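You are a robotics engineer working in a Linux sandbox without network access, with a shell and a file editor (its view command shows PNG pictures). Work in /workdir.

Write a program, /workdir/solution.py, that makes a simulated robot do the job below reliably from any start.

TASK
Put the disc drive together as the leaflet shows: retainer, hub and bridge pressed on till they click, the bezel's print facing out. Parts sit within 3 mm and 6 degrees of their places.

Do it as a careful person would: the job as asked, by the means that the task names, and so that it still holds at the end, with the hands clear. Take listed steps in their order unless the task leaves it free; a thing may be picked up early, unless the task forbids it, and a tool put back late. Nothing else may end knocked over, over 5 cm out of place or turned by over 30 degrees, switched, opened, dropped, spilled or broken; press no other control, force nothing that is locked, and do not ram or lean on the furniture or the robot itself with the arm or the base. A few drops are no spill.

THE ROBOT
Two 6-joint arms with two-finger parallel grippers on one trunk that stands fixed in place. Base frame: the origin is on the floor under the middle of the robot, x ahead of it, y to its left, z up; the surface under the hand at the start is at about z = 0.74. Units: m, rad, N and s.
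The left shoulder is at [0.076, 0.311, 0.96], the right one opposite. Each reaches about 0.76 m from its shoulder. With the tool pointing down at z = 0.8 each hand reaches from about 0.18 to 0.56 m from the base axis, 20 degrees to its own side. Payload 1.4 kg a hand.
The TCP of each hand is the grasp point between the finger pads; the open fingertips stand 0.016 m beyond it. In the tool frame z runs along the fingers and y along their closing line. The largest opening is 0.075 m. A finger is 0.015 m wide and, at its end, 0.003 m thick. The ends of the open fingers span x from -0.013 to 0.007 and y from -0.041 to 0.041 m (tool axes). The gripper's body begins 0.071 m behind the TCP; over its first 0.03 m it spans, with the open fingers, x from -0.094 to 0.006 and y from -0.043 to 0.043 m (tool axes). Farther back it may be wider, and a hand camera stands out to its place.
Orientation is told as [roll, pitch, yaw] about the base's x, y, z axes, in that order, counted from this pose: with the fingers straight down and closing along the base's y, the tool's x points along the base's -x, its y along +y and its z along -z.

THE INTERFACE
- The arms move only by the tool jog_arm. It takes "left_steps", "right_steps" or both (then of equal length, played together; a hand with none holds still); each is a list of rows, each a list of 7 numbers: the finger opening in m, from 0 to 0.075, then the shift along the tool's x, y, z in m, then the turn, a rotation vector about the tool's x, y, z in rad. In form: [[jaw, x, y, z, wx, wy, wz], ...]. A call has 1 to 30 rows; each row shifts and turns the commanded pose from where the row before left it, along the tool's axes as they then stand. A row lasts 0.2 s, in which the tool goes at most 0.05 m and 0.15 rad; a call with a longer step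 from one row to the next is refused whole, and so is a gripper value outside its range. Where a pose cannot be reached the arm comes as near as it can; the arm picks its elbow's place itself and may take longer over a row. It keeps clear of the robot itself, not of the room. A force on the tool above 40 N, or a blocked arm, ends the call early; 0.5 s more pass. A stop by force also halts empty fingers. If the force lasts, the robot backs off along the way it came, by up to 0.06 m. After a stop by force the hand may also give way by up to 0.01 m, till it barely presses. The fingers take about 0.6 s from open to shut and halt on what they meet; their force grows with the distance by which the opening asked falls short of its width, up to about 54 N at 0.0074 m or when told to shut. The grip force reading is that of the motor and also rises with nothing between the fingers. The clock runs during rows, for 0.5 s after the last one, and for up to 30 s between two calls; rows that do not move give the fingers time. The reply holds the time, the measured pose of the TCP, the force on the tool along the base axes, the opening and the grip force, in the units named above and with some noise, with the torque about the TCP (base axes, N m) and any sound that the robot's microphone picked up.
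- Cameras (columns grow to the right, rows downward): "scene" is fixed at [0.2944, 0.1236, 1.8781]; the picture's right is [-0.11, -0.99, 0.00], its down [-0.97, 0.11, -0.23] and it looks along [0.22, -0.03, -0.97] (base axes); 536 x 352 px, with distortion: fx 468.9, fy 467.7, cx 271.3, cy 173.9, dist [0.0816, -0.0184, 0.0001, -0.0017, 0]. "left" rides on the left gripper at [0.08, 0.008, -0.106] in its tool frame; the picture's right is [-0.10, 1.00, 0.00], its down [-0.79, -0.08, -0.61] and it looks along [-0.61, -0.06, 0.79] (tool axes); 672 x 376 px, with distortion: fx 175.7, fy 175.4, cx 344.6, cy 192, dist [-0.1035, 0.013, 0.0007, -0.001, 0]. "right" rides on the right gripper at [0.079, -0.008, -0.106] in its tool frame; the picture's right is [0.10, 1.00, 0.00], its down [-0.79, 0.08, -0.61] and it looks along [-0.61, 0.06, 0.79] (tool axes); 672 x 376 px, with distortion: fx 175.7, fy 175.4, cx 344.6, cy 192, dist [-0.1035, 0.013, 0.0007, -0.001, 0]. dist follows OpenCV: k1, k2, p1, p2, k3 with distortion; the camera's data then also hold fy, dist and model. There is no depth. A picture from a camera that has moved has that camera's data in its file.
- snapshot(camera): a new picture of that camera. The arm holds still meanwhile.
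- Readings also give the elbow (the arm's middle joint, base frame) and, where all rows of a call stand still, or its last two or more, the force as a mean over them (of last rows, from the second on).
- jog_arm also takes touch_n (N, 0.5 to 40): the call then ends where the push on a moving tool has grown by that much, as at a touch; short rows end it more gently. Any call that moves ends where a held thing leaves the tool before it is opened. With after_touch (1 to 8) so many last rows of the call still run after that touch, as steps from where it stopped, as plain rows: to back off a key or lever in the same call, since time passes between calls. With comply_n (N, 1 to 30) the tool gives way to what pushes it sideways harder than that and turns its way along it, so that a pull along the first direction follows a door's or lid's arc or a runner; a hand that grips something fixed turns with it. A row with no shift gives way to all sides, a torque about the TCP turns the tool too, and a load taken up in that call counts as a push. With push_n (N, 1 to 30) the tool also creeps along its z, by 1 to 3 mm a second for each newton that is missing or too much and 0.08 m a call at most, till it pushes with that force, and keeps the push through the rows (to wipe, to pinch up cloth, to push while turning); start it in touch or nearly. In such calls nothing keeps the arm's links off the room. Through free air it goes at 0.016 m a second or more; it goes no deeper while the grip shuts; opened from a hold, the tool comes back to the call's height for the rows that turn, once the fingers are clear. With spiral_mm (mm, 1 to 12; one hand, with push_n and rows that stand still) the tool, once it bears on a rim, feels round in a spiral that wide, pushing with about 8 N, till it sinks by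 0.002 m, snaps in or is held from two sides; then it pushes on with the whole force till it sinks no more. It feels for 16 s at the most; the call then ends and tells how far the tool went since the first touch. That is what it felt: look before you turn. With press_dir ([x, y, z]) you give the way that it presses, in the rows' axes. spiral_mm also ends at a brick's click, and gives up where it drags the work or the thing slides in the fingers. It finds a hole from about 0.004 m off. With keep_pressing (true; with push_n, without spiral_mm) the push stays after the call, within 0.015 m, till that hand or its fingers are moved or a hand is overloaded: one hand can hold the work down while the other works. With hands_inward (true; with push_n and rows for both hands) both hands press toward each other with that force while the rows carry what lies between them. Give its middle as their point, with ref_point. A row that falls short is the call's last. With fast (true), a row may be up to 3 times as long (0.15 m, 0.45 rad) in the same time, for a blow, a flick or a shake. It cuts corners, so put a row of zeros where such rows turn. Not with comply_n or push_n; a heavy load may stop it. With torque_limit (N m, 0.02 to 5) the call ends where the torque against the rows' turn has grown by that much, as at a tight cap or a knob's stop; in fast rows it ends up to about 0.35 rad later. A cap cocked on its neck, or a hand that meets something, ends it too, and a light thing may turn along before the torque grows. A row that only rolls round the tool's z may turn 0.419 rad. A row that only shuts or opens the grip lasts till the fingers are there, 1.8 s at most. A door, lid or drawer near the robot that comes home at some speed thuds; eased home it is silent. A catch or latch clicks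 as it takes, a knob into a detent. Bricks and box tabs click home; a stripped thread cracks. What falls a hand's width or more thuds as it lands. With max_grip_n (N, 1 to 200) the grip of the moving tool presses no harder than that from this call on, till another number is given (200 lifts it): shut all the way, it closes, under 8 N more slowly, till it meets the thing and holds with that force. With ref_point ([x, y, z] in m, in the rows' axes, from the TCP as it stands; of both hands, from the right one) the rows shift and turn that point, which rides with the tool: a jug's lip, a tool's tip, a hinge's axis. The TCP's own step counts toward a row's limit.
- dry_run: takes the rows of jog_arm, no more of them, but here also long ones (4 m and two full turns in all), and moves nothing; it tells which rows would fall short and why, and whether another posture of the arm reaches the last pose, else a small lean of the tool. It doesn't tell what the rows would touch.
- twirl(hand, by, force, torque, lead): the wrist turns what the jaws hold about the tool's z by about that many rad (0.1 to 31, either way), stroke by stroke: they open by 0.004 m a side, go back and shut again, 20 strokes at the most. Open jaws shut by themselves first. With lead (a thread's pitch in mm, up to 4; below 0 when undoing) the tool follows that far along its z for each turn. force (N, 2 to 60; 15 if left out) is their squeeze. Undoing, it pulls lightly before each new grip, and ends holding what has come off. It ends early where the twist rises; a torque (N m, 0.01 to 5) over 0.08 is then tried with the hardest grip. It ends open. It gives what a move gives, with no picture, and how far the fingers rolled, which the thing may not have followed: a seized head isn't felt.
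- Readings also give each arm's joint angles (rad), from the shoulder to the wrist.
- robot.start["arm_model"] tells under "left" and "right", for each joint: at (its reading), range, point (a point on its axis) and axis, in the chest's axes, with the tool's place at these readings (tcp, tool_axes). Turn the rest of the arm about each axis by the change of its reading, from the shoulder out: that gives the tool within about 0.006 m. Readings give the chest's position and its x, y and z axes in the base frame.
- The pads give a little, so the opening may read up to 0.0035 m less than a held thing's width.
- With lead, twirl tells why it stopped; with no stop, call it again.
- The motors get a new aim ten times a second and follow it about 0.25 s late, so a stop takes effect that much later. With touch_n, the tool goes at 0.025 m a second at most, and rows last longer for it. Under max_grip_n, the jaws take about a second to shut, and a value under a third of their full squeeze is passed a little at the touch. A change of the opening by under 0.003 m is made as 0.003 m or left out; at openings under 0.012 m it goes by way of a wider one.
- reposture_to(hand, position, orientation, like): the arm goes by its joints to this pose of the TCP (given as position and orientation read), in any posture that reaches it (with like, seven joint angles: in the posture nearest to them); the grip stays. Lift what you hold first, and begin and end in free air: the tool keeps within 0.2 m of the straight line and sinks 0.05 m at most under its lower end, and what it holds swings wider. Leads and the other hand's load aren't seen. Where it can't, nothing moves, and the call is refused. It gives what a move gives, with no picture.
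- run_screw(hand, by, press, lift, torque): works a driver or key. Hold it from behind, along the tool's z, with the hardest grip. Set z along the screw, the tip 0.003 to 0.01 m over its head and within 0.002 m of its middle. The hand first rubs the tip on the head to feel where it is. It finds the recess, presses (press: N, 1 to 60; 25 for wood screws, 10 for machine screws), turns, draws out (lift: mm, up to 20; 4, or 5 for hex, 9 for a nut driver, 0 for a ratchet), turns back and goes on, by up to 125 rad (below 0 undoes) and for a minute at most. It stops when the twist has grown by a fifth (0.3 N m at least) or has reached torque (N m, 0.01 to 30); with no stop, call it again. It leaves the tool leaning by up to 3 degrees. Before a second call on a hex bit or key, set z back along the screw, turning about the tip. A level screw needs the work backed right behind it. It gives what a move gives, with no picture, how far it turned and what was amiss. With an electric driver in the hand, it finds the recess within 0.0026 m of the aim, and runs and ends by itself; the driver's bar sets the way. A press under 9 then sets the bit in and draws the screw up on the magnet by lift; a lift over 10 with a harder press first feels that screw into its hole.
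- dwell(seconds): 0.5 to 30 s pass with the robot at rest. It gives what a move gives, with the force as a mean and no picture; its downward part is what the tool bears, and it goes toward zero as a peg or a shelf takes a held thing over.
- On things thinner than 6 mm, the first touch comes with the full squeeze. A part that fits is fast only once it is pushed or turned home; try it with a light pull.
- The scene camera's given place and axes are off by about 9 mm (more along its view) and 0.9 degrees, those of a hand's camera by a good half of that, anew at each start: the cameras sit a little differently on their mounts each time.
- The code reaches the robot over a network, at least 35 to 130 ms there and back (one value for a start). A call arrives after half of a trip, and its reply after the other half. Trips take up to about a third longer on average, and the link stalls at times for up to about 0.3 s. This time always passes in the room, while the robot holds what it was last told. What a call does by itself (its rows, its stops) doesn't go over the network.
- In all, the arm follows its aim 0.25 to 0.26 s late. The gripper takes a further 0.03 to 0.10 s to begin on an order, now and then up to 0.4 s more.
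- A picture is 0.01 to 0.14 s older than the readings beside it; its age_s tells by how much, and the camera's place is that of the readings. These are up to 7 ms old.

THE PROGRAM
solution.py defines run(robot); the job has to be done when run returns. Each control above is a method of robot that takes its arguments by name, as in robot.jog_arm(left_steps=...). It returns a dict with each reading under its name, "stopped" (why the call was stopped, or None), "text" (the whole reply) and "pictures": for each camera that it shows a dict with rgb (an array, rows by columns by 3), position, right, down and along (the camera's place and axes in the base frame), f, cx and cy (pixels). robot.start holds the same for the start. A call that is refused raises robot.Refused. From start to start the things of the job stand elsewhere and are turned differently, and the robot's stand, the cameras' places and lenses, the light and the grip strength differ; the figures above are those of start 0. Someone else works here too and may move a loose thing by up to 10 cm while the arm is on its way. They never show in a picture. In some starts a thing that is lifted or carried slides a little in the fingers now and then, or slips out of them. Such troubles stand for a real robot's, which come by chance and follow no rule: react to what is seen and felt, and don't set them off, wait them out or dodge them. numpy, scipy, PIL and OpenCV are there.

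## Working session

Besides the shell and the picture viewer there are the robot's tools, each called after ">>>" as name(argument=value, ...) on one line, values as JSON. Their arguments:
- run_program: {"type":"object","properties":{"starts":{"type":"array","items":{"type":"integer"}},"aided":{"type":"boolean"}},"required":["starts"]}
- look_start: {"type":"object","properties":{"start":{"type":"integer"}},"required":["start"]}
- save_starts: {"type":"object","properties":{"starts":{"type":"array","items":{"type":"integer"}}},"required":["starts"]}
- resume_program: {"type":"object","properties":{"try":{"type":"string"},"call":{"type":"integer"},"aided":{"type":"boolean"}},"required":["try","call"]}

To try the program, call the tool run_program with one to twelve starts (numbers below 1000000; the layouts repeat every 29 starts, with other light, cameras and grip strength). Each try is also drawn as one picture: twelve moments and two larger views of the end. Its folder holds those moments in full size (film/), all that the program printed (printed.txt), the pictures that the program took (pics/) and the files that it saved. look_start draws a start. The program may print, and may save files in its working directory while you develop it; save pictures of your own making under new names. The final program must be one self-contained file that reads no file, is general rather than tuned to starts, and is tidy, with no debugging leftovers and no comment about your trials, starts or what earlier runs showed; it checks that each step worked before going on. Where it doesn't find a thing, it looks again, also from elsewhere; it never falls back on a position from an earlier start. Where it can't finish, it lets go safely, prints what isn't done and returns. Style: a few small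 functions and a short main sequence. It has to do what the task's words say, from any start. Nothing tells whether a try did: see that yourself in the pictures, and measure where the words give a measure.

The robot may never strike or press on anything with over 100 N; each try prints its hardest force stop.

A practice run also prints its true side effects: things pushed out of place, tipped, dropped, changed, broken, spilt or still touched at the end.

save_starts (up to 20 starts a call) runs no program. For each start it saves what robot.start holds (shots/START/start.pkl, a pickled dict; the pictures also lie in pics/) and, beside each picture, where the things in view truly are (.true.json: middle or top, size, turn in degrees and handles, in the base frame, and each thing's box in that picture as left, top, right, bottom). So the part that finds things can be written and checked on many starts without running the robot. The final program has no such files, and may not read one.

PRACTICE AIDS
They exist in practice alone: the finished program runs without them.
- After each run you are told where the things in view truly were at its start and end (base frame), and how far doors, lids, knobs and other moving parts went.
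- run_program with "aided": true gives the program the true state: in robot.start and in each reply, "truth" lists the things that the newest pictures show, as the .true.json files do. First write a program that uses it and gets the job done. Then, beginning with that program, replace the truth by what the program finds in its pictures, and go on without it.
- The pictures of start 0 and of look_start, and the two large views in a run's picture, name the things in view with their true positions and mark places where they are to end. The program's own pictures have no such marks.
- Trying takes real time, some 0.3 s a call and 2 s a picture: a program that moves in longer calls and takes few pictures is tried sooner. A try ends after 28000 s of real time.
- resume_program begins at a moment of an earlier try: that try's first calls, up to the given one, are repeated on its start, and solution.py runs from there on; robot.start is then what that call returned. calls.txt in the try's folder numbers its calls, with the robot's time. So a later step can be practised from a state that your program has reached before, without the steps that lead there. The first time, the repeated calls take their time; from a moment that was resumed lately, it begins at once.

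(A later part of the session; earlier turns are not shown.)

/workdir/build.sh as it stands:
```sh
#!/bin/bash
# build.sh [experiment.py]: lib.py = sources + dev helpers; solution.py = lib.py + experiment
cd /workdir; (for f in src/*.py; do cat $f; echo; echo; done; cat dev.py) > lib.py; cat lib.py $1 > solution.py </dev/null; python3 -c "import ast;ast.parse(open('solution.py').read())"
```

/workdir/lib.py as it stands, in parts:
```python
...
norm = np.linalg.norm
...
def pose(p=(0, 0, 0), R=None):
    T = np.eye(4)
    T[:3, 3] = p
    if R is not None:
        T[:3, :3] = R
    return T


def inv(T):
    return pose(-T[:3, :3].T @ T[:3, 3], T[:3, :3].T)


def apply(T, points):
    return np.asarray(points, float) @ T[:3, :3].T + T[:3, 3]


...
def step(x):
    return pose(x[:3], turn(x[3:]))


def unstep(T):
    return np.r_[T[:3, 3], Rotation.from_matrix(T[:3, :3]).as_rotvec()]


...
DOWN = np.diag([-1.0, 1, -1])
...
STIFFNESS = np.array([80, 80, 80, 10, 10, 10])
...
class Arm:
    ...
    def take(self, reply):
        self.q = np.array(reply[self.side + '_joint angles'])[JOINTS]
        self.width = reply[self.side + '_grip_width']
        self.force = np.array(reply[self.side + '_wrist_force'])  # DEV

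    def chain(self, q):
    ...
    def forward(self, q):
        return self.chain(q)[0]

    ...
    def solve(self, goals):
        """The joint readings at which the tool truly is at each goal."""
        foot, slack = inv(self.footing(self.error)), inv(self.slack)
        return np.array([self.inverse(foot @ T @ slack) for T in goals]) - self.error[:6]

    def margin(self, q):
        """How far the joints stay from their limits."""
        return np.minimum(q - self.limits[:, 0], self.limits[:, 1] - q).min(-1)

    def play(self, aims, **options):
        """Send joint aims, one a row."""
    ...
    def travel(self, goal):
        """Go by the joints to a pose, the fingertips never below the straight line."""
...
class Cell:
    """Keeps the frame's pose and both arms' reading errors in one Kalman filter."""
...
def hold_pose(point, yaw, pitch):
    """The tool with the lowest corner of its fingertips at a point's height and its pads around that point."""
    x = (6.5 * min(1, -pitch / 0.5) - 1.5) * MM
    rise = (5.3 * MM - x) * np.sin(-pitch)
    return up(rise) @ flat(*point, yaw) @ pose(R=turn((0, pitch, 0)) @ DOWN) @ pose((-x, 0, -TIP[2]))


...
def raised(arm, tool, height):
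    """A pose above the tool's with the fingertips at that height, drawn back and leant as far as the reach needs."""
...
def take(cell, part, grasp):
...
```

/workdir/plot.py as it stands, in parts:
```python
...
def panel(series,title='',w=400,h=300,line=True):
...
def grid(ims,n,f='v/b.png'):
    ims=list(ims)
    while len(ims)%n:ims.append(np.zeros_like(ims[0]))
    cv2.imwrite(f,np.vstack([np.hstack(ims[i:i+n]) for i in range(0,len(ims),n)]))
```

View /workdir/v/b.png

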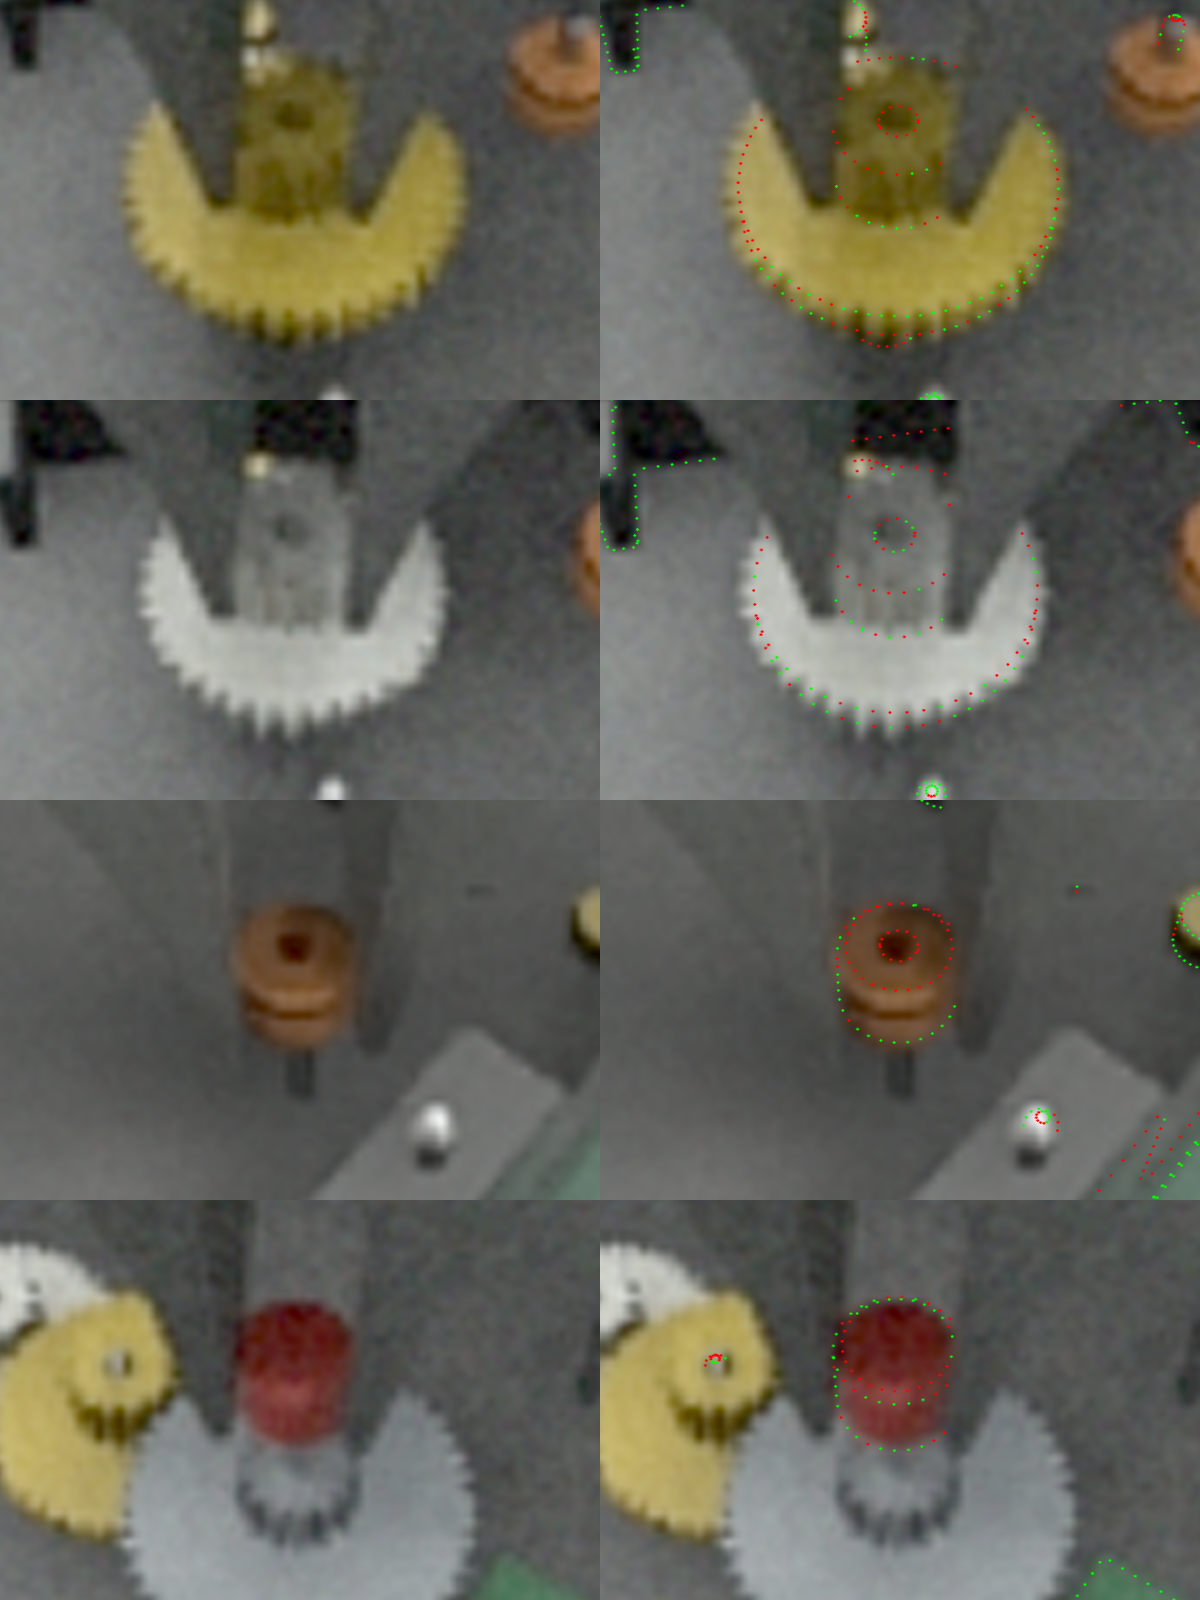

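```bash
cd /workdir && cat > exp/e4.py <<'E'
def run(robot):
    c=Cell(robot,robot.start);out=[]
    for a in c.arms:a.travel(raised(a,pose((.3,.42*a.mirror,.9),DOWN),.9))
    rng=np.random.default_rng(int(robot.start['left_position'][0]*1e4))
    for a in c.arms:
        a.travel(raised(a,pose((.38,.2*a.mirror,.84),DOWN),.84))
        n=0
        while n<150:
            p=np.array([rng.uniform(.2,.45),rng.uniform(-.15,.45)*a.mirror,rng.uniform(.745,.85)]);yaw=rng.uniform(-3,3);pitch=min(0,rng.uniform(-.8,.6))
            T=hold_pose(p,yaw,pitch);q=a.solve([T])[0]
            if a.margin(q)<.02:continue
            n+=1;Ts=[a.aim]+[a.forward(a.q+t*(q-a.q)) for t in np.arange(1,9)/8]
            try:r=robot.dry_run(**{a.side+'_steps':[[.03,*unstep(inv(A)@B).tolist()] for A,B in zip(Ts,Ts[1:])]});r={k:v for k,v in r.items() if k!='pictures'}
            except Exception as e:r=dict(text=repr(e))
            out.append((a.side,p,yaw,pitch,q,T,r))
        a.travel(raised(a,pose((.3,.42*a.mirror,.9),DOWN),.9))
    pickle.dump(out,open('dry.pkl','wb'))
E
./build.sh exp/e4.py
```

```text
(no output)
```

>>> run_program(starts=[15,26], aided=true)

```text
start 15: the program ran to its end; ended at 42 s after 306 calls; force stops 0; side effects: none; picture: runs/012_start15/film.png
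truly, at the start (base frame, m): drive frame middle [0.548, 0.14, 0.768], turned -90.0 degrees; orange damper middle [0.269, 0.316, 0.745], turned -170.0 degrees; orange damper middle [0.404, 0.225, 0.747], turned -68.0 degrees; blue damper middle [0.478, 0.254, 0.747], turned -162.0 degrees; blue damper middle [0.392, 0.025, 0.745], turned 140.0 degrees; white gear middle [0.416, -0.031, 0.748], turned 158.0 degrees; yellow gear middle [0.306, -0.084, 0.747], turned -118.0 degrees; grey gear middle [0.346, 0.249, 0.747], turned -56.0 degrees; laser deck middle [0.573, 0.346, 0.752], turned 164.0 degrees; white disc clamp middle [0.604, -0.165, 0.749], turned 77.0 degrees; front bezel middle [0.643, -0.031, 0.755], turned -102.0 degrees; red gear retainer middle [0.395, -0.091, 0.746], turned -176.0 degrees; black spindle hub middle [0.339, 0.117, 0.746], turned -169.0 degrees; clamp bridge middle [0.521, -0.048, 0.745], turned 50.0 degrees; small red valve middle [0.454, -0.231, 0.784], turned -82.0 degrees; small red valve middle [0.518, -0.231, 0.784], turned -102.0 degrees
truly, at the end (base frame, m): drive frame middle [0.548, 0.14, 0.768], turned -90.0 degrees; orange damper middle [0.269, 0.316, 0.745], turned -170.0 degrees; orange damper middle [0.404, 0.225, 0.747], turned -68.0 degrees; blue damper middle [0.478, 0.254, 0.747], turned -162.0 degrees; blue damper middle [0.392, 0.025, 0.745], turned 140.0 degrees; white gear middle [0.416, -0.031, 0.748], turned 158.0 degrees; yellow gear middle [0.306, -0.084, 0.747], turned -118.0 degrees; grey gear middle [0.346, 0.249, 0.747], turned -56.0 degrees; laser deck middle [0.573, 0.346, 0.752], turned 164.0 degrees; white disc clamp middle [0.604, -0.165, 0.749], turned 77.0 degrees; front bezel middle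 [0.643, -0.031, 0.755], turned -102.0 degrees; red gear retainer middle [0.395, -0.091, 0.746], turned -176.0 degrees; black spindle hub middle [0.339, 0.117, 0.746], turned -169.0 degrees; clamp bridge middle [0.521, -0.048, 0.745], turned 50.0 degrees; white caddy middle [0.36, 0.595, 0.756], turned -90.0 degrees; small red valve middle [0.454, -0.231, 0.784], turned -82.0 degrees

start 26: the program ran to its end; ended at 46 s after 306 calls; force stops 0; side effects: none; picture: runs/012_start26/film.png
truly, at the start (base frame, m): drive frame middle [0.458, -0.052, 0.768], turned -90.0 degrees; orange damper middle [0.261, 0.155, 0.745], turned 38.0 degrees; blue damper middle [0.31, 0.218, 0.745], turned 79.0 degrees; blue damper middle [0.308, 0.037, 0.745], turned 160.0 degrees; white gear middle [0.459, -0.259, 0.748], turned 45.0 degrees; yellow gear middle [0.533, -0.204, 0.748], turned -100.0 degrees; grey gear middle [0.395, -0.345, 0.748], turned -138.0 degrees; laser deck middle [0.558, 0.135, 0.752], turned -100.0 degrees; white disc clamp middle [0.371, -0.171, 0.748], turned 92.0 degrees; front bezel middle [0.682, -0.308, 0.755], turned -127.0 degrees; red gear retainer middle [0.379, -0.23, 0.745], turned -29.0 degrees; black spindle hub middle [0.275, -0.011, 0.746], turned 99.0 degrees; clamp bridge middle [0.643, -0.082, 0.745], turned 67.0 degrees; small red valve middle [0.454, -0.431, 0.784], turned -82.0 degrees; small red valve middle [0.518, -0.431, 0.784], turned -102.0 degrees; blue can capacitor middle [0.582, -0.431, 0.79], turned -84.0 degrees
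truly, at the end (base frame, m): drive frame middle [0.458, -0.052, 0.768], turned -90.0 degrees; orange damper middle [0.261, 0.155, 0.745], turned 38.0 degrees; orange damper middle [0.642, 0.251, 0.745], turned -172.0 degrees; blue damper middle [0.31, 0.218, 0.745], turned 79.0 degrees; blue damper middle [0.308, 0.037, 0.745], turned 160.0 degrees; white gear middle [0.459, -0.259, 0.748], turned 45.0 degrees; yellow gear middle [0.533, -0.204, 0.748], turned -100.0 degrees; grey gear middle [0.395, -0.345, 0.748], turned -138.0 degrees; laser deck middle [0.558, 0.135, 0.752], turned -100.0 degrees; white disc clamp middle [0.371, -0.171, 0.748], turned 92.0 degrees; front bezel middle [0.682, -0.308, 0.755], turned -127.0 degrees; red gear retainer middle [0.379, -0.23, 0.745], turned -29.0 degrees; black spindle hub middle [0.275, -0.011, 0.746], turned 99.0 degrees; clamp bridge middle [0.643, -0.082, 0.745], turned 67.0 degrees; small red valve middle [0.454, -0.431, 0.784], turned -82.0 degrees; white caddy middle [0.36, 0.395, 0.756], turned -90.0 degrees
```

```bash
cd /workdir; cat > an.py <<'E'
from rp import *
import collections,re
D=sum((pickle.load(open(f,'rb')) for f in glob.glob('runs/012*/dry.pkl')),[])
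print(D[0][-1])
print(collections.Counter(re.sub(r'[-\d.]+','#',d[-1]['text'])[:330] for d in D).most_common(6))
ok=collections.Counter(d[-1]['text'] for d in D).most_common(1)[0][0]
for d in D:
    if 'short' in d[-1]['text'] and d[-1]['text']!=ok:print(d[0][0],d[1],round(d[2],2),round(d[3],2),d[4],apply(d[5],(.08,0,-.106)),d[-1]['text'].count('ow '))
E
python3 an.py | head -70
```

```text
{'stopped': None, 'text': 'every row is in reach', 'every row is in reach': '', 'truth': [{'name': 'drive frame', 'centre': [0.458, -0.052, 0.768], 'size': [0.15, 0.214, 0.054], 'yaw': -90.0, 'tilt': 0, 'foot_top_z': [0.741, 0.795]}, {'name': 'orange damper', 'centre': [0.261, 0.155, 0.745], 'size': [0.014, 0.014, 0.011], 'yaw': 38.0, 'tilt': 0, 'foot_top_z': [0.74, 0.751]}, {'name': 'blue damper', 'centre': [0.31, 0.218, 0.745], 'size': [0.014, 0.014, 0.011], 'yaw': 79.0, 'tilt': 0, 'foot_top_z': [0.74, 0.751]}, {'name': 'blue damper', 'centre': [0.308, 0.037, 0.745], 'size': [0.014, 0.014, 0.011], 'yaw': 160.0, 'tilt': 0, 'foot_top_z': [0.74, 0.751]}, {'name': 'white gear', 'centre': [0.459, -0.259, 0.748], 'size': [0.033, 0.032, 0.014], 'yaw': 45.0, 'tilt': 0, 'foot_top_z': [0.741, 0.755]}, {'name': 'yellow gear', 'centre': [0.533, -0.204, 0.748], 'size': [0.037, 0.035, 0.014], 'yaw': -100.0, 'tilt': 0, 'foot_top_z': [0.741, 0.755]}, {'name': 'grey gear', 'centre': [0.395, -0.345, 0.748], 'size': [0.043, 0.041, 0.014], 'yaw': -138.0, 'tilt': 3, 'foot_top_z': [0.74, 0.757]}, {'name': 'laser deck', 'centre': [0.558, 0.135, 0.752], 'size': [0.1, 0.11, 0.022], 'yaw': -100.0, 'tilt': 0, 'foot_top_z': [0.741, 0.763]}, {'name': 'white disc clamp', 'centre': [0.371, -0.171, 0.748], 'size': [0.032, 0.032, 0.017], 'yaw': 92.0, 'tilt': 0, 'foot_top_z': [0.74, 0.757]}, {'name': 'front bezel',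 'centre': [0.682, -0.308, 0.755], 'size': [0.14, 0.01, 0.028], 'yaw': -127.0, 'tilt': 0, 'foot_top_z': [0.741, 0.769]}, {'name': 'red gear retainer', 'centre': [0.379, -0.23, 0.745], 'size': [0.014, 0.014, 0.011], 'yaw': -29.0, 'tilt': 0, 'foot_top_z': [0.74, 0.751]}, {'name': 'black spindle hub', 'centre': [0.275, -0.011, 0.746], 'size': [0.028, 0.027, 0.013], 'yaw': 99.0, 'tilt': 0, 'foot_top_z': [0.74, 0.753]}, {'name': 'clamp bridge', 'centre': [0.643, -0.082, 0.745], 'size': [0.15, 0.038, 0.008], 'yaw': 67.0, 'tilt': 0, 'foot_top_z': [0.741, 0.749]}, {'name': 'small red valve', 'centre': [0.454, -0.431, 0.784], 'size': [0.03, 0.03, 0.078], 'yaw': -82.0, 'tilt': 0, 'foot_top_z': [0.745, 0.823]}, {'name': 'white caddy', 'centre': [0.36, 0.395, 0.756], 'size': [0.195, 0.37, 0.032], 'yaw': -90.0, 'tilt': 0, 'foot_top_z': [0.74, 0.772]}, {'name': 'small red valve', 'centre': [0.518, -0.431, 0.784], 'size': [0.03, 0.03, 0.078], 'yaw': -102.0, 'tilt': 0, 'foot_top_z': [0.745, 0.823]}]}
[('every row is in reach', 549), ("right hand would fall short: row # (row #: the arm would meet the robot's body; short by # m and # rad; no clear posture reaches the last pose from here; it does with the tool turned by [#, #, #] rad about the base axes)", 18), ("left hand would fall short: row # (row #: the arm would meet the robot's body; short by # m and # rad; no clear posture reaches the last pose from here; it does with the tool turned by [#, #, #] rad about the base axes)", 15), ("left hand would fall short: row # (row #: the arm would meet the robot's body; short by # m and # rad; no clear posture reaches the last pose from here)", 3), ("left hand would fall short: row #, #, # (row #: the arm would meet the robot's body; short by # m and # rad; no clear posture reaches the last pose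 from here; it does with the tool turned by [#, #, #] rad about the base axes)", 3), ("left hand would fall short: row #, # (row #: the arm would meet the robot's body; short by # m and # rad; no clear posture reaches the last pose from here; it does with the tool turned by [#, #, #] rad about the base axes)", 3)]
l [ 0.2  -0.07  0.81] -1.07 0 [1.19 0.77 1.37 1.   1.57 0.13] [ 0.16 -0.    0.93] 2
l [ 0.24 -0.09  0.76] 0.23 -0.63 [1.29 0.78 1.59 0.73 2.2  1.51] [ 0.11 -0.12  0.82] 2
l [0.21 0.34 0.82] 2.2 0 [-0.52 -0.36  2.74  0.77  1.57  1.68] [0.25 0.27 0.94] 2
l [0.21 0.44 0.77] 2.19 -0.46 [-0.57  0.09  2.59  0.49  2.03  1.63] [0.28 0.34 0.85] 2
l [0.29 0.12 0.8 ] -0.22 -0.54 [0.77 0.07 2.53 0.07 1.84 0.48] [0.17 0.14 0.86] 2
l [0.21 0.26 0.75] 0.42 -0.26 [ 0.24 -0.08  2.9   0.12  1.73  0.65] [0.11 0.22 0.85] 2
l [0.21 0.11 0.82] 0.75 -0.55 [1.12 0.17 2.28 0.87 2.09 1.92] [0.12 0.02 0.88] 2
l [ 0.21 -0.1   0.8 ] -0.68 -0.65 [1.31 0.46 2.03 0.1  1.93 0.52] [ 0.11 -0.02  0.85] 2
l [0.24 0.38 0.81] -0.05 -0.64 [-0.66 -0.48  2.88  0.23  1.18 -0.6 ] [0.11 0.39 0.87] 2
l [0.2  0.37 0.79] 2.11 0 [-0.71 -0.14  2.74  0.54  1.57  1.39] [0.24 0.3  0.91] 2
l [0.24 0.39 0.75] 1.13 -0.59 [-0.23 -0.04  2.94 -0.16  2.02  0.81] [0.18 0.27 0.81] 2
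l [0.2  0.39 0.84] 2.28 0 [-0.81 -0.31  2.58  0.86  1.57  1.47] [0.25 0.33 0.96] 2
l [0.22 0.27 0.79] -1.22 -0.57 [-0.18 -0.27  2.81  0.49  1.01 -1.37] [0.18 0.39 0.86] 2
r [ 0.22 -0.42  0.78] -2.75 -0.07 [-0.78  0.    2.65  0.52  1.63  1.98] [ 0.3  -0.39  0.89] 2
r [ 0.21 -0.34  0.78] -1.39 -0.16 [-0.32 -0.14  2.75  0.46  1.71  1.07] [ 0.2  -0.24  0.89] 2
r [ 0.22 -0.07  0.75] 1.84 -0.52 [ 0.83  0.28  2.51  0.05  1.14 -0.94] [ 0.25 -0.19  0.82] 2
r [ 0.23 -0.15  0.75] 1.65 -0.26 [ 0.73  0.2   2.6   0.18  1.37 -0.9 ] [ 0.23 -0.26  0.85] 2
r [ 0.23 -0.26  0.77] 0.02 -0.36 [ 0.25 -0.21  2.85  0.15  1.65  0.22] [ 0.12 -0.26  0.86] 2
r [ 0.22 -0.1   0.82] 1.24 -0.75 [ 0.71 -0.28  2.85 -0.11  1.22 -0.4 ] [ 0.18 -0.23  0.85] 2
r [ 0.2  -0.08  0.77] 0.94 -0.37 [1.   0.11 2.57 0.09 1.59 0.05] [ 0.13 -0.18  0.86] 2
r [ 0.22 -0.2   0.77] -0.15 -0.61 [ 0.86 -0.15  2.93  0.    2.08  0.92] [ 0.09 -0.18  0.82] 2
r [0.23 0.11 0.75] 2.19 0 [ 1.26  0.98  1.24  0.91  1.57 -0.93] [0.27 0.05 0.87] 2
r [ 0.22 -0.25  0.77] 1.14 -0.69 [-0.14 -0.18  2.96  0.12  0.92 -1.2 ] [ 0.17 -0.37  0.81] 2
r [ 0.22 -0.03  0.78] 0.57 -0.49 [1.11 0.2  2.44 0.07 1.81 0.48] [ 0.11 -0.1   0.85] 2
r [ 0.22 -0.05  0.82] 2.54 -0.01 [ 1.14  0.25  2.14  0.75  1.57 -1.4 ] [ 0.29 -0.1   0.94] 2
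r [0.22 0.03 0.77] 0.99 -0.7 [ 1.15  0.33  2.46 -0.33  1.68  0.13] [ 0.15 -0.08  0.82] 2
l [ 0.22 -0.15  0.77] -1.59 -0.14 [ 1.25  1.01  1.1   0.9   1.52 -0.34] [ 0.22 -0.05  0.88] 2
l [0.23 0.09 0.75] 0.63 -0.62 [1.13 0.44 2.27 0.56 2.18 1.8 ] [0.13 0.01 0.81] 2
l [ 0.22 -0.05  0.82] 0.19 -0.68 [1.34 0.54 1.78 0.78 2.25 1.52] [ 0.09 -0.08  0.86] 2
l [0.21 0.21 0.75] 0.81 -0.3 [0.59 0.07 2.76 0.26 1.87 1.38] [0.14 0.13 0.84] 2
l [0.21 0.27 0.82] -1.07 0 [ 0.4  -0.18  2.6   0.72  1.57 -0.67] [0.17 0.34 0.94] 2
l [0.22 0.36 0.76] 0.38 -0.43 [-0.32 -0.21  2.98 -0.06  1.59  0.05] [0.11 0.31 0.84] 2
l [0.27 0.12 0.75] -2.35 0 [ 0.89  0.41  2.32  0.41  1.57 -1.46] [0.32 0.17 0.87] 2
l [ 0.24 -0.05  0.78] -2.52 0 [ 1.2   0.69  1.66  0.8   1.57 -1.32] [ 0.31 -0.    0.9 ] 2
l [0.2  0.33 0.82] -1.33 0 [ 0.07 -0.31  2.69  0.76  1.57 -1.26] [0.18 0.41 0.94] 2
l [ 0.2  -0.08  0.8 ] -2.1 0 [ 1.29  0.75  1.43  0.96  1.57 -0.81] [ 0.24 -0.01  0.93] 2
l [ 0.2  -0.13  0.75] -0.11 -0.54 [1.36 0.81 1.59 0.56 2.08 1.2 ] [ 0.08 -0.12  0.81] 2
l [0.31 0.   0.76] -0.14 -0.61 [1.   0.49 2.16 0.06 2.02 0.76] [0.18 0.02 0.82] 2
r [0.2  0.01 0.76] -0.2 -0.78 [1.42 0.58 2.04 0.57 2.35 1.64] [0.06 0.04 0.79] 2
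r [0.2  0.08 0.8 ] 2.92 0 [ 1.31  0.62  1.67  0.86  1.57 -1.61] [0.28 0.06 0.93] 2
r [0.21 0.05 0.8 ] 1.62 0 [ 1.2   0.71  1.54  0.89  1.57 -0.42] [ 0.22 -0.03  0.92] 2
r [ 0.25 -0.13  0.77] 0.17 -0.75 [ 1.    0.07  2.87 -0.37  2.1   0.67] [ 0.11 -0.15  0.8 ] 2
r [ 0.31 -0.12  0.75] -0.36 -0.7 [0.88 0.38 2.45 0.05 2.22 1.15] [ 0.18 -0.07  0.79] 2
r [ 0.21 -0.2   0.79] 2.33 0 [ 0.82 -0.08  2.66  0.56  1.57 -1.52] [ 0.27 -0.26  0.91] 2
r [ 0.2  -0.42  0.8 ] -2.32 0 [-0.93 -0.07  2.62  0.59  1.57  1.39] [ 0.26 -0.36  0.92] 2
r [ 0.21 -0.34  0.81] 0.23 -0.42 [-0.33 -0.55  2.86  0.47  1.36 -0.52] [ 0.1  -0.36  0.89] 2
r [0.31 0.1  0.75] 0.19 -0.72 [1.16 0.75 1.77 0.16 2.15 0.83] [0.18 0.08 0.79] 2
r [0.2  0.01 0.81] 2.42 -0.38 [ 1.06  0.37  2.03  0.66  1.2  -1.34] [ 0.29 -0.07  0.89] 2
r [ 0.24 -0.26  0.76] -1.74 0 [-0.    0.04  2.76  0.35  1.57  1.74] [ 0.25 -0.18  0.88] 2
r [ 0.22 -0.35  0.8 ] -1.43 0 [-0.52 -0.1   2.61  0.63  1.57  0.91] [ 0.21 -0.27  0.93] 2
r [ 0.23 -0.02  0.75] 1.93 -0.57 [ 0.87  0.39  2.36  0.09  1.08 -0.98] [ 0.27 -0.14  0.81] 2
```

```bash
cd /workdir && cat > an.py <<'E'
from rp import *
D=sum((pickle.load(open(f,'rb')) for f in glob.glob('runs/012*/dry.pkl')),[])
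c=Cell(None,pickle.load(open('shots/26/start.pkl','rb')));print(c.arms[0].pivots)
bad=np.array(['short' in d[-1]['text'] for d in D]);F=[]
for s,p,yaw,pitch,q,T,r in D:
    P=apply(T,[(.08,0,-.106),(-.08,0,-.085),(0,0,-.2),(-.044,0,-.24)])*[1,1 if s=='left' else -1,1]
    F.append(np.r_[P[:,0],norm(P[:,:2]-c.arms[0].pivots[0,:2],axis=1),-q[2],p[0],pitch])
F=np.array(F)
for x,r,e in itertools.product((.19,.2,.21),(.15,.17),(2.55,2.6,2.7,2.75)):
    rej=(F[:,:3].min(1)<x)|(F[:,7]<r)|(-F[:,8]>e);print(x,r,e,'missed',(bad&~rej).sum(),'false',(rej&~bad).sum(),'of which x>.26 upright',(rej&~bad&(F[:,9]>.26)&(F[:,10]==0)).sum())
L=pickle.load(open('layouts.pkl','rb'))
print(sorted((t['centre'][0],t['centre'][1],t['name']) for l in L.values() for t in l)[:12])
E
python3 an.py
```

```text
[[0.06 0.3  0.92]
 [0.08 0.3  0.96]
 [0.08 0.3  1.22]
 [0.32 0.3  1.28]
 [0.36 0.3  1.21]
 [0.32 0.3  1.17]]
0.19 0.15 2.55 missed 5 false 101 of which x>.26 upright 5
0.19 0.15 2.6 missed 6 false 95 of which x>.26 upright 4
0.19 0.15 2.7 missed 8 false 80 of which x>.26 upright 3
0.19 0.15 2.75 missed 9 false 80 of which x>.26 upright 3
0.19 0.17 2.55 missed 5 false 101 of which x>.26 upright 5
0.19 0.17 2.6 missed 6 false 95 of which x>.26 upright 4
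0.19 0.17 2.7 missed 8 false 82 of which x>.26 upright 3
0.19 0.17 2.75 missed 8 false 82 of which x>.26 upright 3
0.2 0.15 2.55 missed 5 false 118 of which x>.26 upright 11
0.2 0.15 2.6 missed 5 false 112 of which x>.26 upright 10
0.2 0.15 2.7 missed 7 false 98 of which x>.26 upright 9
0.2 0.15 2.75 missed 7 false 98 of which x>.26 upright 9
0.2 0.17 2.55 missed 5 false 118 of which x>.26 upright 11
0.2 0.17 2.6 missed 5 false 112 of which x>.26 upright 10
0.2 0.17 2.7 missed 7 false 100 of which x>.26 upright 9
0.2 0.17 2.75 missed 7 false 100 of which x>.26 upright 9
0.21 0.15 2.55 missed 3 false 139 of which x>.26 upright 17
0.21 0.15 2.6 missed 3 false 134 of which x>.26 upright 16
0.21 0.15 2.7 missed 4 false 123 of which x>.26 upright 15
0.21 0.15 2.75 missed 4 false 123 of which x>.26 upright 15
0.21 0.17 2.55 missed 3 false 139 of which x>.26 upright 17
0.21 0.17 2.6 missed 3 false 134 of which x>.26 upright 16
0.21 0.17 2.7 missed 4 false 124 of which x>.26 upright 15
0.21 0.17 2.75 missed 4 false 124 of which x>.26 upright 15
[(0.237, -0.014, 'orange damper'), (0.261, 0.155, 'orange damper'), (0.265, 0.116, 'blue damper'), (0.268, -0.276, 'white gear'), (0.268, 0.236, 'laser deck'), (0.269, 0.316, 'orange damper'), (0.271, -0.347, 'white gear'), (0.272, 0.171, 'orange damper'), (0.275, -0.011, 'black spindle hub'), (0.284, 0.242, 'blue damper'), (0.286, 0.137, 'blue damper'), (0.287, -0.064, 'white gear')]
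```

```bash
cd /workdir && cat exp/e2.py; ls runs/010_start15 runs/009_start15; head -c 2500 runs/010_start26/log.txt
```

```text
def run(robot):
    c=Cell(robot,robot.start);L,R=c.arms;tr=robot.start['truth'];c.frame=true_pose(tr[0]);rng=np.random.default_rng(int(c.frame[0,3]*1e3));data=[]
    a=L if c.frame[1,3]>0 else R;b=R if a is L else L
    b.move(b.solve(pose((.25,.35*b.mirror,.95),DOWN)))
    def look():
        v=c.look(a);return (inv(c.frame)@c.tool(a),v.quality)
    f=c.frame[:3,3]
    for d in [(-.2,0,.16),(-.16,0,.08)]:
        a.move(a.solve(tip_pose(a,f+d)),rest=2);a.play_joints([a.q]);look()
    q0=a.q.copy();t0=time.time()
    for i in range(90):
        q=a.inverse(a.read,a.q)[0];n=i%3+1
        sg=np.where(rng.standard_normal(6)*.015>q-q0,1,-1);amp=sg*(a.friction+rng.uniform(0,[.03,.018,.014][n-1],6))
        a.play_joints([q+amp]*n+[q]);q1=a.inverse(a.read,a.q)[0]
        data.append(dict(q=q,amp=amp,n=n,q1=q1,qj=a.q,read=a.read,force=a.force,see=look() if i<45 else None))
    pickle.dump((a.side,a.error,c.frame,data),open('d.pkl','wb'));print(time.time()-t0)
runs/009_start15:
a.png
b.png
c.png
calls.txt
d.png
film
film.png
log.txt
pics
printed.txt
solution.py

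runs/010_start15:
calls.txt
d.pkl
film
film.png
log.txt
pics
printed.txt
solution.py
mount left 0.593 [ 0.87 -0.13  1.86 -3.59  0.56  6.75]
mount right 0.638 [ 4.34 -0.61 -3.91 -4.18 -8.87  1.26]
```

```bash
cd /workdir && cat > an.py <<'E'
from rp import *
ims=[]
for f in sorted(glob.glob('runs/010*/d.pkl'))[:3]:
    s,e,F,D=pickle.load(open(f,'rb'))
    A=np.array([d['amp'] for d in D])*1e3;M=np.array([d['q1']-d['q'] for d in D])*1e3;n=np.array([d['n'] for d in D])
    for j in range(5):ims.append(panel([(A[n==k,j],M[n==k,j]) for k in (1,2,3)],f'{f[9:16]} j{j+1}',w=320,h=280,line=False))
grid(ims,5)
E
python3 an.py
```

```text
(no output)
```

View /workdir/v/b.png

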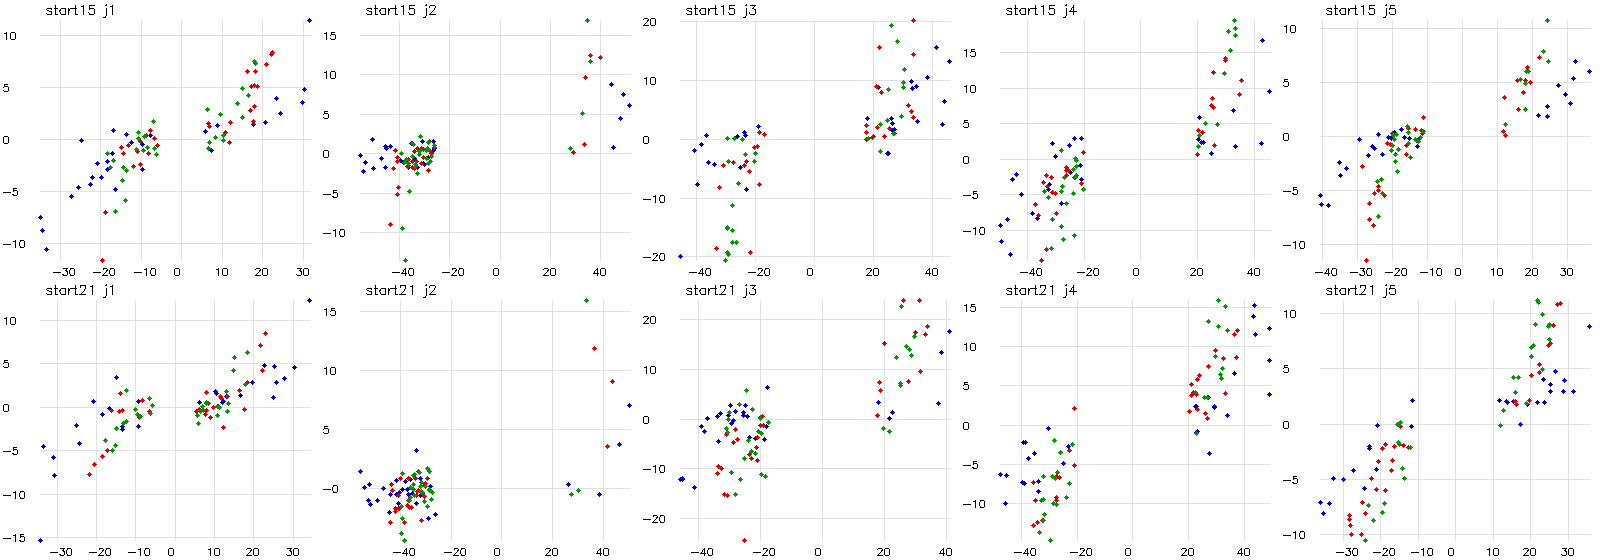

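```bash
cd /workdir && cat > an.py <<'E'
from rp import *
from scipy.optimize import least_squares
DD=[pickle.load(open(f,'rb'))[3] for f in sorted(glob.glob('runs/010*/d.pkl'))]
print(len(DD))
for j in range(6):
  for D in DD:
    A=np.array([d['amp'][j] for d in D])*1e3;M=np.array([(d['q1']-d['q'])[j] for d in D])*1e3;n=np.array([d['n'] for d in D])
    rev=np.r_[0,np.sign(A[1:])!=np.sign(A[:-1])]
    def f(p):
        thr=np.where(A>0,p[0],p[1]);k=np.array([p[2],p[3],.95])[n-1];m=np.array([p[4],1,1])[n-1]
        return np.sign(A)*k*np.logaddexp(abs(A)-thr*m+p[5]*rev,0)-M
    r=least_squares(lambda p:np.r_[f(p),5*(p[4]-1),.3*p[5]],[[10,30,20,20,14,14][j]]*2+[.3,.7,1,0]);e=f(r.x)
    print(j+1,r.x,'rms by n',np.array([e[n==k].std() for k in (1,2,3)]))
print(np.unique(np.array([d['qj'] for d in DD[0]])[:,3])*1e3)
print(np.unique(np.array([d['qj'] for d in DD[0]])[:,1])*1e3)
print(np.array([d['qj']-d['q1'] for d in DD[0]]).std(0)*1e3)
E
python3 an.py
```

```text
2
1 [11.49 11.33  0.4   0.85  1.19 -0.42] rms by n [1.78 1.54 1.78]
1 [13.04 13.28  0.69  0.66  1.58  1.58] rms by n [1.98 1.44 1.37]
2 [24.66 34.66  0.41  0.62  1.47  1.69] rms by n [1.59 2.28 2.92]
2 [22.65 37.45  0.43  0.44  1.54 -1.83] rms by n [1.13 1.82 2.14]
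3 [17.92 16.06  0.36  0.69  1.08 -0.45] rms by n [4.47 5.39 5.99]
3 [18.57 22.54  1.    1.16  1.56  5.07] rms by n [3.18 5.47 6.21]
4 [16.26 22.82  0.33  0.64  1.02  1.35] rms by n [3.39 3.1  3.56]
4 [19.71 19.2   0.34  0.69  1.04 -0.29] rms by n [3.19 2.8  3.49]
5 [13.35 18.75  0.31  0.86  1.21  0.37] rms by n [0.86 1.79 1.37]
5 [13.83 13.35  0.29  0.66  0.96  0.48] rms by n [1.42 1.24 2.02]
6 [18.35 18.48  0.32  0.61  1.22  1.26] rms by n [1.11 1.93 2.13]
6 [17.71 16.27  0.47  0.68  1.43  1.82] rms by n [1.45 1.93 2.17]
[1073. 1075. 1077. 1079. 1080. 1082. 1084. 1086. 1089. 1091. 1093. 1094. 1096. 1098. 1100. 1101. 1103. 1105. 1107. 1108. 1110. 1112. 1115. 1119. 1121. 1122. 1126. 1127. 1129.]
[730. 733. 735. 740. 742. 744. 745. 747. 749. 750. 752. 757. 759. 761. 763. 764.]
[0.69 0.83 1.11 1.17 0.76 0.85]
```

```bash
cd /workdir && cat > an.py <<'E'
from rp import *
from scipy.optimize import least_squares
DD=[pickle.load(open(f,'rb'))[3] for f in sorted(glob.glob('runs/010*/d.pkl'))]
ims=[]
for j in (2,3):
  for D in DD:
    AA=np.array([d['amp'] for d in D])*1e3;Q=np.array([d['qj'] for d in D])*1e3;Q0=np.r_[Q[:1],Q[:-1]];AA=AA+np.array([d['q'] for d in D])*1e3-Q0;AA-=(np.array([d['q1'] for d in D])*1e3-Q).mean(0)
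    MM=(Q-Q0)[1:];AA=AA[1:];A=AA[:,j];M=MM[:,j];n=np.array([d['n'] for d in D])[1:]
    def f(p):
        thr=np.where(A>0,p[0],p[1]);k=np.array([p[2],p[3],.95])[n-1]
        return M-np.sign(A)*k*np.logaddexp(abs(A)-thr,0)
    r=least_squares(f,[20,20,.3,.7]);e=f(r.x)
    print(j+1,r.x,e.std());print(' amp',np.array([np.corrcoef(e,x)[0,1] for x in AA.T]),'mov',np.array([np.corrcoef(e,x)[0,1] for x in MM.T]),'prev',np.corrcoef(e[1:],M[:-1])[0,1],np.corrcoef(e[1:],e[:-1])[0,1])
    ims+=[panel([(Q0[1:,j][s],e[s]) for s in (A>0,A<0)],f'j{j+1} vs q0',line=False),panel([(Q[1:,j][s],e[s]) for s in (A>0,A<0)],'vs q1',line=False),panel([(np.arange(len(e))[s],e[s]) for s in (A>0,A<0)],'vs t',line=False)]
grid(ims,3)
E
python3 an.py
```

```text
3 [18.55 16.42  0.34  0.72] 5.402491408112756
 amp [-0.25  0.36  0.01  0.08 -0.03 -0.11] mov [-0.25 -0.08  0.6  -0.22 -0.05 -0.27] prev 0.04973314428524683 0.22517601317048583
3 [13.46 20.94  0.32  1.02] 5.437940395583695
 amp [-0.04  0.04 -0.01  0.07  0.03  0.03] mov [-0.15 -0.22  0.53 -0.13 -0.02  0.01] prev -0.14494516518848624 0.1123795417462433
4 [15.54 22.56  0.32  0.69] 3.3964104393261505
 amp [ 0.24 -0.3   0.12  0.02  0.17  0.03] mov [ 0.23  0.02 -0.25  0.43  0.19  0.18] prev -0.09104599684319414 0.20624388103564878
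4 [20.25 19.55  0.31  0.71] 3.190163903422929
 amp [-0.09  0.03  0.1  -0.    0.1   0.16] mov [ 0.02  0.16 -0.19  0.3   0.07  0.21] prev 0.0700995217280869 0.26980552924321216
```

View /workdir/v/b.png

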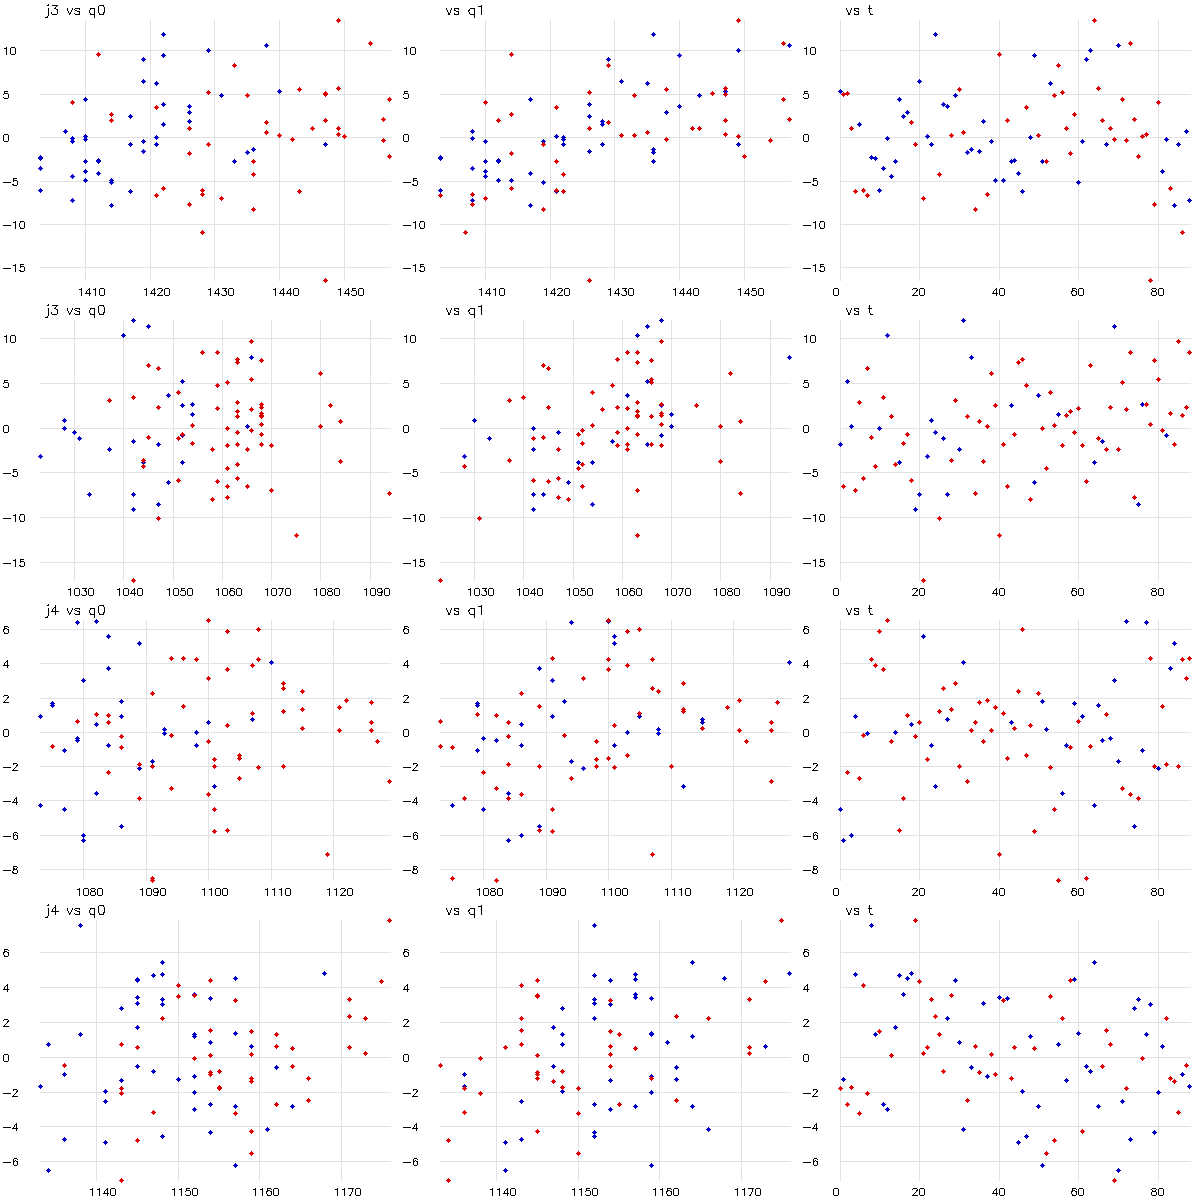

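```bash
cd /workdir && cat > an.py <<'E'
from rp import *
from scipy.optimize import least_squares
for f in sorted(glob.glob('runs/010*/d.pkl')):
  side,_,_,D=pickle.load(open(f,'rb'));E=[]
  AA=np.array([d['amp'] for d in D])*1e3;Q=np.array([d['qj'] for d in D])*1e3;Q0=np.r_[Q[:1],Q[:-1]];AA=AA+np.array([d['q'] for d in D])*1e3-Q0;off=(np.array([d['q1'] for d in D])*1e3-Q);AA-=off.mean(0);print('off',off.mean(0))
  MM=(Q-Q0)[1:];AA=AA[1:];n=np.array([d['n'] for d in D])[1:]
  for j in range(6):
    A=AA[:,j];M=MM[:,j]
    def f(p):
        thr=np.where(A>0,p[0],p[1]);k=np.array([p[2],p[3],.95])[n-1]
        return M-np.sign(A)*k*np.logaddexp(abs(A)-thr,0)
    r=least_squares(f,[20,20,.3,.7]);E.append(f(r.x))
  print(np.corrcoef(E))
  print(np.c_[n,AA[:,1:4],MM[:,1:4]][n==3].round(0))
E
python3 an.py
```

```text
off [-0.1   0.22 -0.18  0.18 -0.12 -0.02]
[[ 1.    0.03 -0.08  0.1   0.14  0.48]
 [ 0.03  1.   -0.44  0.32 -0.04 -0.  ]
 [-0.08 -0.44  1.   -0.61 -0.1  -0.23]
 [ 0.1   0.32 -0.61  1.    0.11  0.19]
 [ 0.14 -0.04 -0.1   0.11  1.    0.16]
 [ 0.48 -0.   -0.23  0.19  0.16  1.  ]]
[[  3. -39. -22.  26. -10.   0.   4.]
 [  3. -31. -32.  35.   0. -21.  19.]
 [  3. -35. -28.  31.   0. -18.  15.]
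 [  3. -36.  25. -29.   0.   0.   0.]
 [  3. -37.  25. -24.   0.   2.  -2.]
 [  3. -29.  25. -23.   0.   9.  -5.]
 [  3. -30. -26. -24.   0. -10.  -2.]
 [  3. -32.  30. -24.   0.  11.  -3.]
 [  3. -28. -27. -24.   0. -14.   0.]
 [  3. -32. -26. -27.   0.  -9.  -3.]
 [  3. -32. -20.  31.   0.  -3.  19.]
 [  3. -29. -26. -22.   0. -17.   0.]
 [  3. -28. -31. -26.   0. -20.  -1.]
 [  3.  33. -24. -28.   5.   2. -12.]
 [  3. -33.  21.  31.   0.   0.  15.]
 [  3. -27.  29. -32.  -1.   4.  -3.]
 [  3. -36.  28. -27.  -5.  18. -10.]
 [  3.  35. -29.  31.  12. -15.  15.]
 [  3. -35. -29. -22.  -2.  -4.  -9.]
 [  3. -40. -27. -33.  -1. -12. -11.]
 [  3. -32.  18.  34.   0.   0.  18.]
 [  3. -37. -31.  22. -14.   0.   2.]
 [  3. -29.  21. -27.   2.   2.  -3.]
 [  3.  27.  27.  20.   0.  19.   3.]
 [  3. -33. -26. -33.   0.   2. -14.]
 [  3. -28. -17.  19.   0.  -1.   2.]
 [  3. -38. -27. -19.   0. -18.  -2.]
 [  3.  34.  31. -26.  17.  12.  -5.]
 [  3. -29.  31. -23.  -1.  11.  -3.]
 [  3. -37.  26. -32.   0.   0.  -5.]]
off [-0.22 -0.25  0.43 -0.02  0.06 -0.24]
[[ 1.   -0.07 -0.16  0.14  0.12  0.44]
 [-0.07  1.   -0.35  0.27  0.16  0.08]
 [-0.16 -0.35  1.   -0.53 -0.01  0.02]
 [ 0.14  0.27 -0.53  1.   -0.15  0.08]
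 [ 0.12  0.16 -0.01 -0.15  1.    0.26]
 [ 0.44  0.08  0.02  0.08  0.26  1.  ]]
[[  3. -35. -28.  34.   0. -13.  12.]
 [  3. -30. -17.  25.   0.  -7.   9.]
 [  3.  26. -30. -23.   0.  -2.  -5.]
 [  3. -30.  28. -26.   0.  14.  -5.]
 [  3.  31. -22. -29.   2.   0.  -9.]
 [  3. -28. -20.  21.   0.  -2.   5.]
 [  3. -40.  23. -29.   0.   0.  -1.]
 [  3. -27.  22. -19.  -2.   5.   0.]
 [  3. -33. -27. -28.   0. -16.  -7.]
 [  3. -27. -24. -31.   2.  -7.  -7.]
 [  3. -31.  28.  30.   0.  26.   5.]
 [  3. -31. -24. -29.   0. -10.  -8.]
 [  3. -34. -19.  29.   0.   0.   7.]
 [  3. -30. -18.  29.   0. -12.  12.]
 [  3. -31.  28. -33.   0.  16. -14.]
 [  3. -38. -33.  30.  -2.  -4.   7.]
 [  3.  32.  20. -27.  14.   0.  -7.]
 [  3. -39. -27. -23.   0. -10.  -9.]
 [  3. -35.  29.  34.   0.  16.  14.]
 [  3. -39. -23. -34.  -2.   0.  -9.]
 [  3. -37. -19. -30.  -2.  -2. -14.]
 [  3. -37.  25.  31.  -2.   7.  16.]
 [  3. -31. -30. -33.   0. -11. -11.]
 [  3. -33. -22.  34.   2.  -4.   7.]
 [  3. -39. -25.  33.  -6.   5.   7.]
 [  3. -34.  25. -34.   0.  14. -14.]
 [  3. -29. -31.  23.   0.  -2.  -2.]
 [  3. -34.  31. -29.   0.  16.  -7.]
 [  3. -33. -29. -28.   0.   2. -11.]
 [  3. -29. -26.  25.   0.   4.   3.]]
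```

```bash
cd /workdir && cat > exp/e5.py <<'E'
def run(robot):
    c=Cell(robot,robot.start);a=c.arms[0];out=[]
    a.travel(pose((.36,.04,.85),DOWN));a.play([a.q]);q0=a.q.copy()
    def call(tag,rows,**o):
        r=robot.jog_arm(left_steps=[[.075,*map(float,x)] for x in rows],**o);a.take(r)
        T,ax,pv=a.chain(a.q);J=np.c_[np.cross(ax,T[:3,3]-pv),ax]
        out.append((tag,a.q-q0,J@np.r_[r['left_wrist_force'],r['left_moment']]/STIFFNESS))
    Z=np.zeros(6);E=np.eye(6)
    for i in range(14):call('zero',[Z]*4)
    for i in range(14):call('tiny',[E[0]*1e-5,-E[0]*1e-5]+[Z]*4)
    for i in range(14):call('1mm',[E[1]*1e-3,-E[1]*1e-3]+[Z]*4)
    for i in range(14):call('roll',[E[5]*.005,-E[5]*.005]+[Z]*4)
    d=unstep(inv(a.aim)@a.forward(q0+E[3]*.01))
    for i in range(14):call('j4',[d,unstep(inv(step(d)))]+[Z]*4)
    ref=apply(inv(a.aim),a.chain(q0)[2][3]);d[:3]=0
    for i in range(14):call('ref',[d,-d]+[Z]*4,ref_point=ref.tolist())
    pickle.dump(out,open('o.pkl','wb'))
E
./build.sh exp/e5.py
```

```text
(no output)
```

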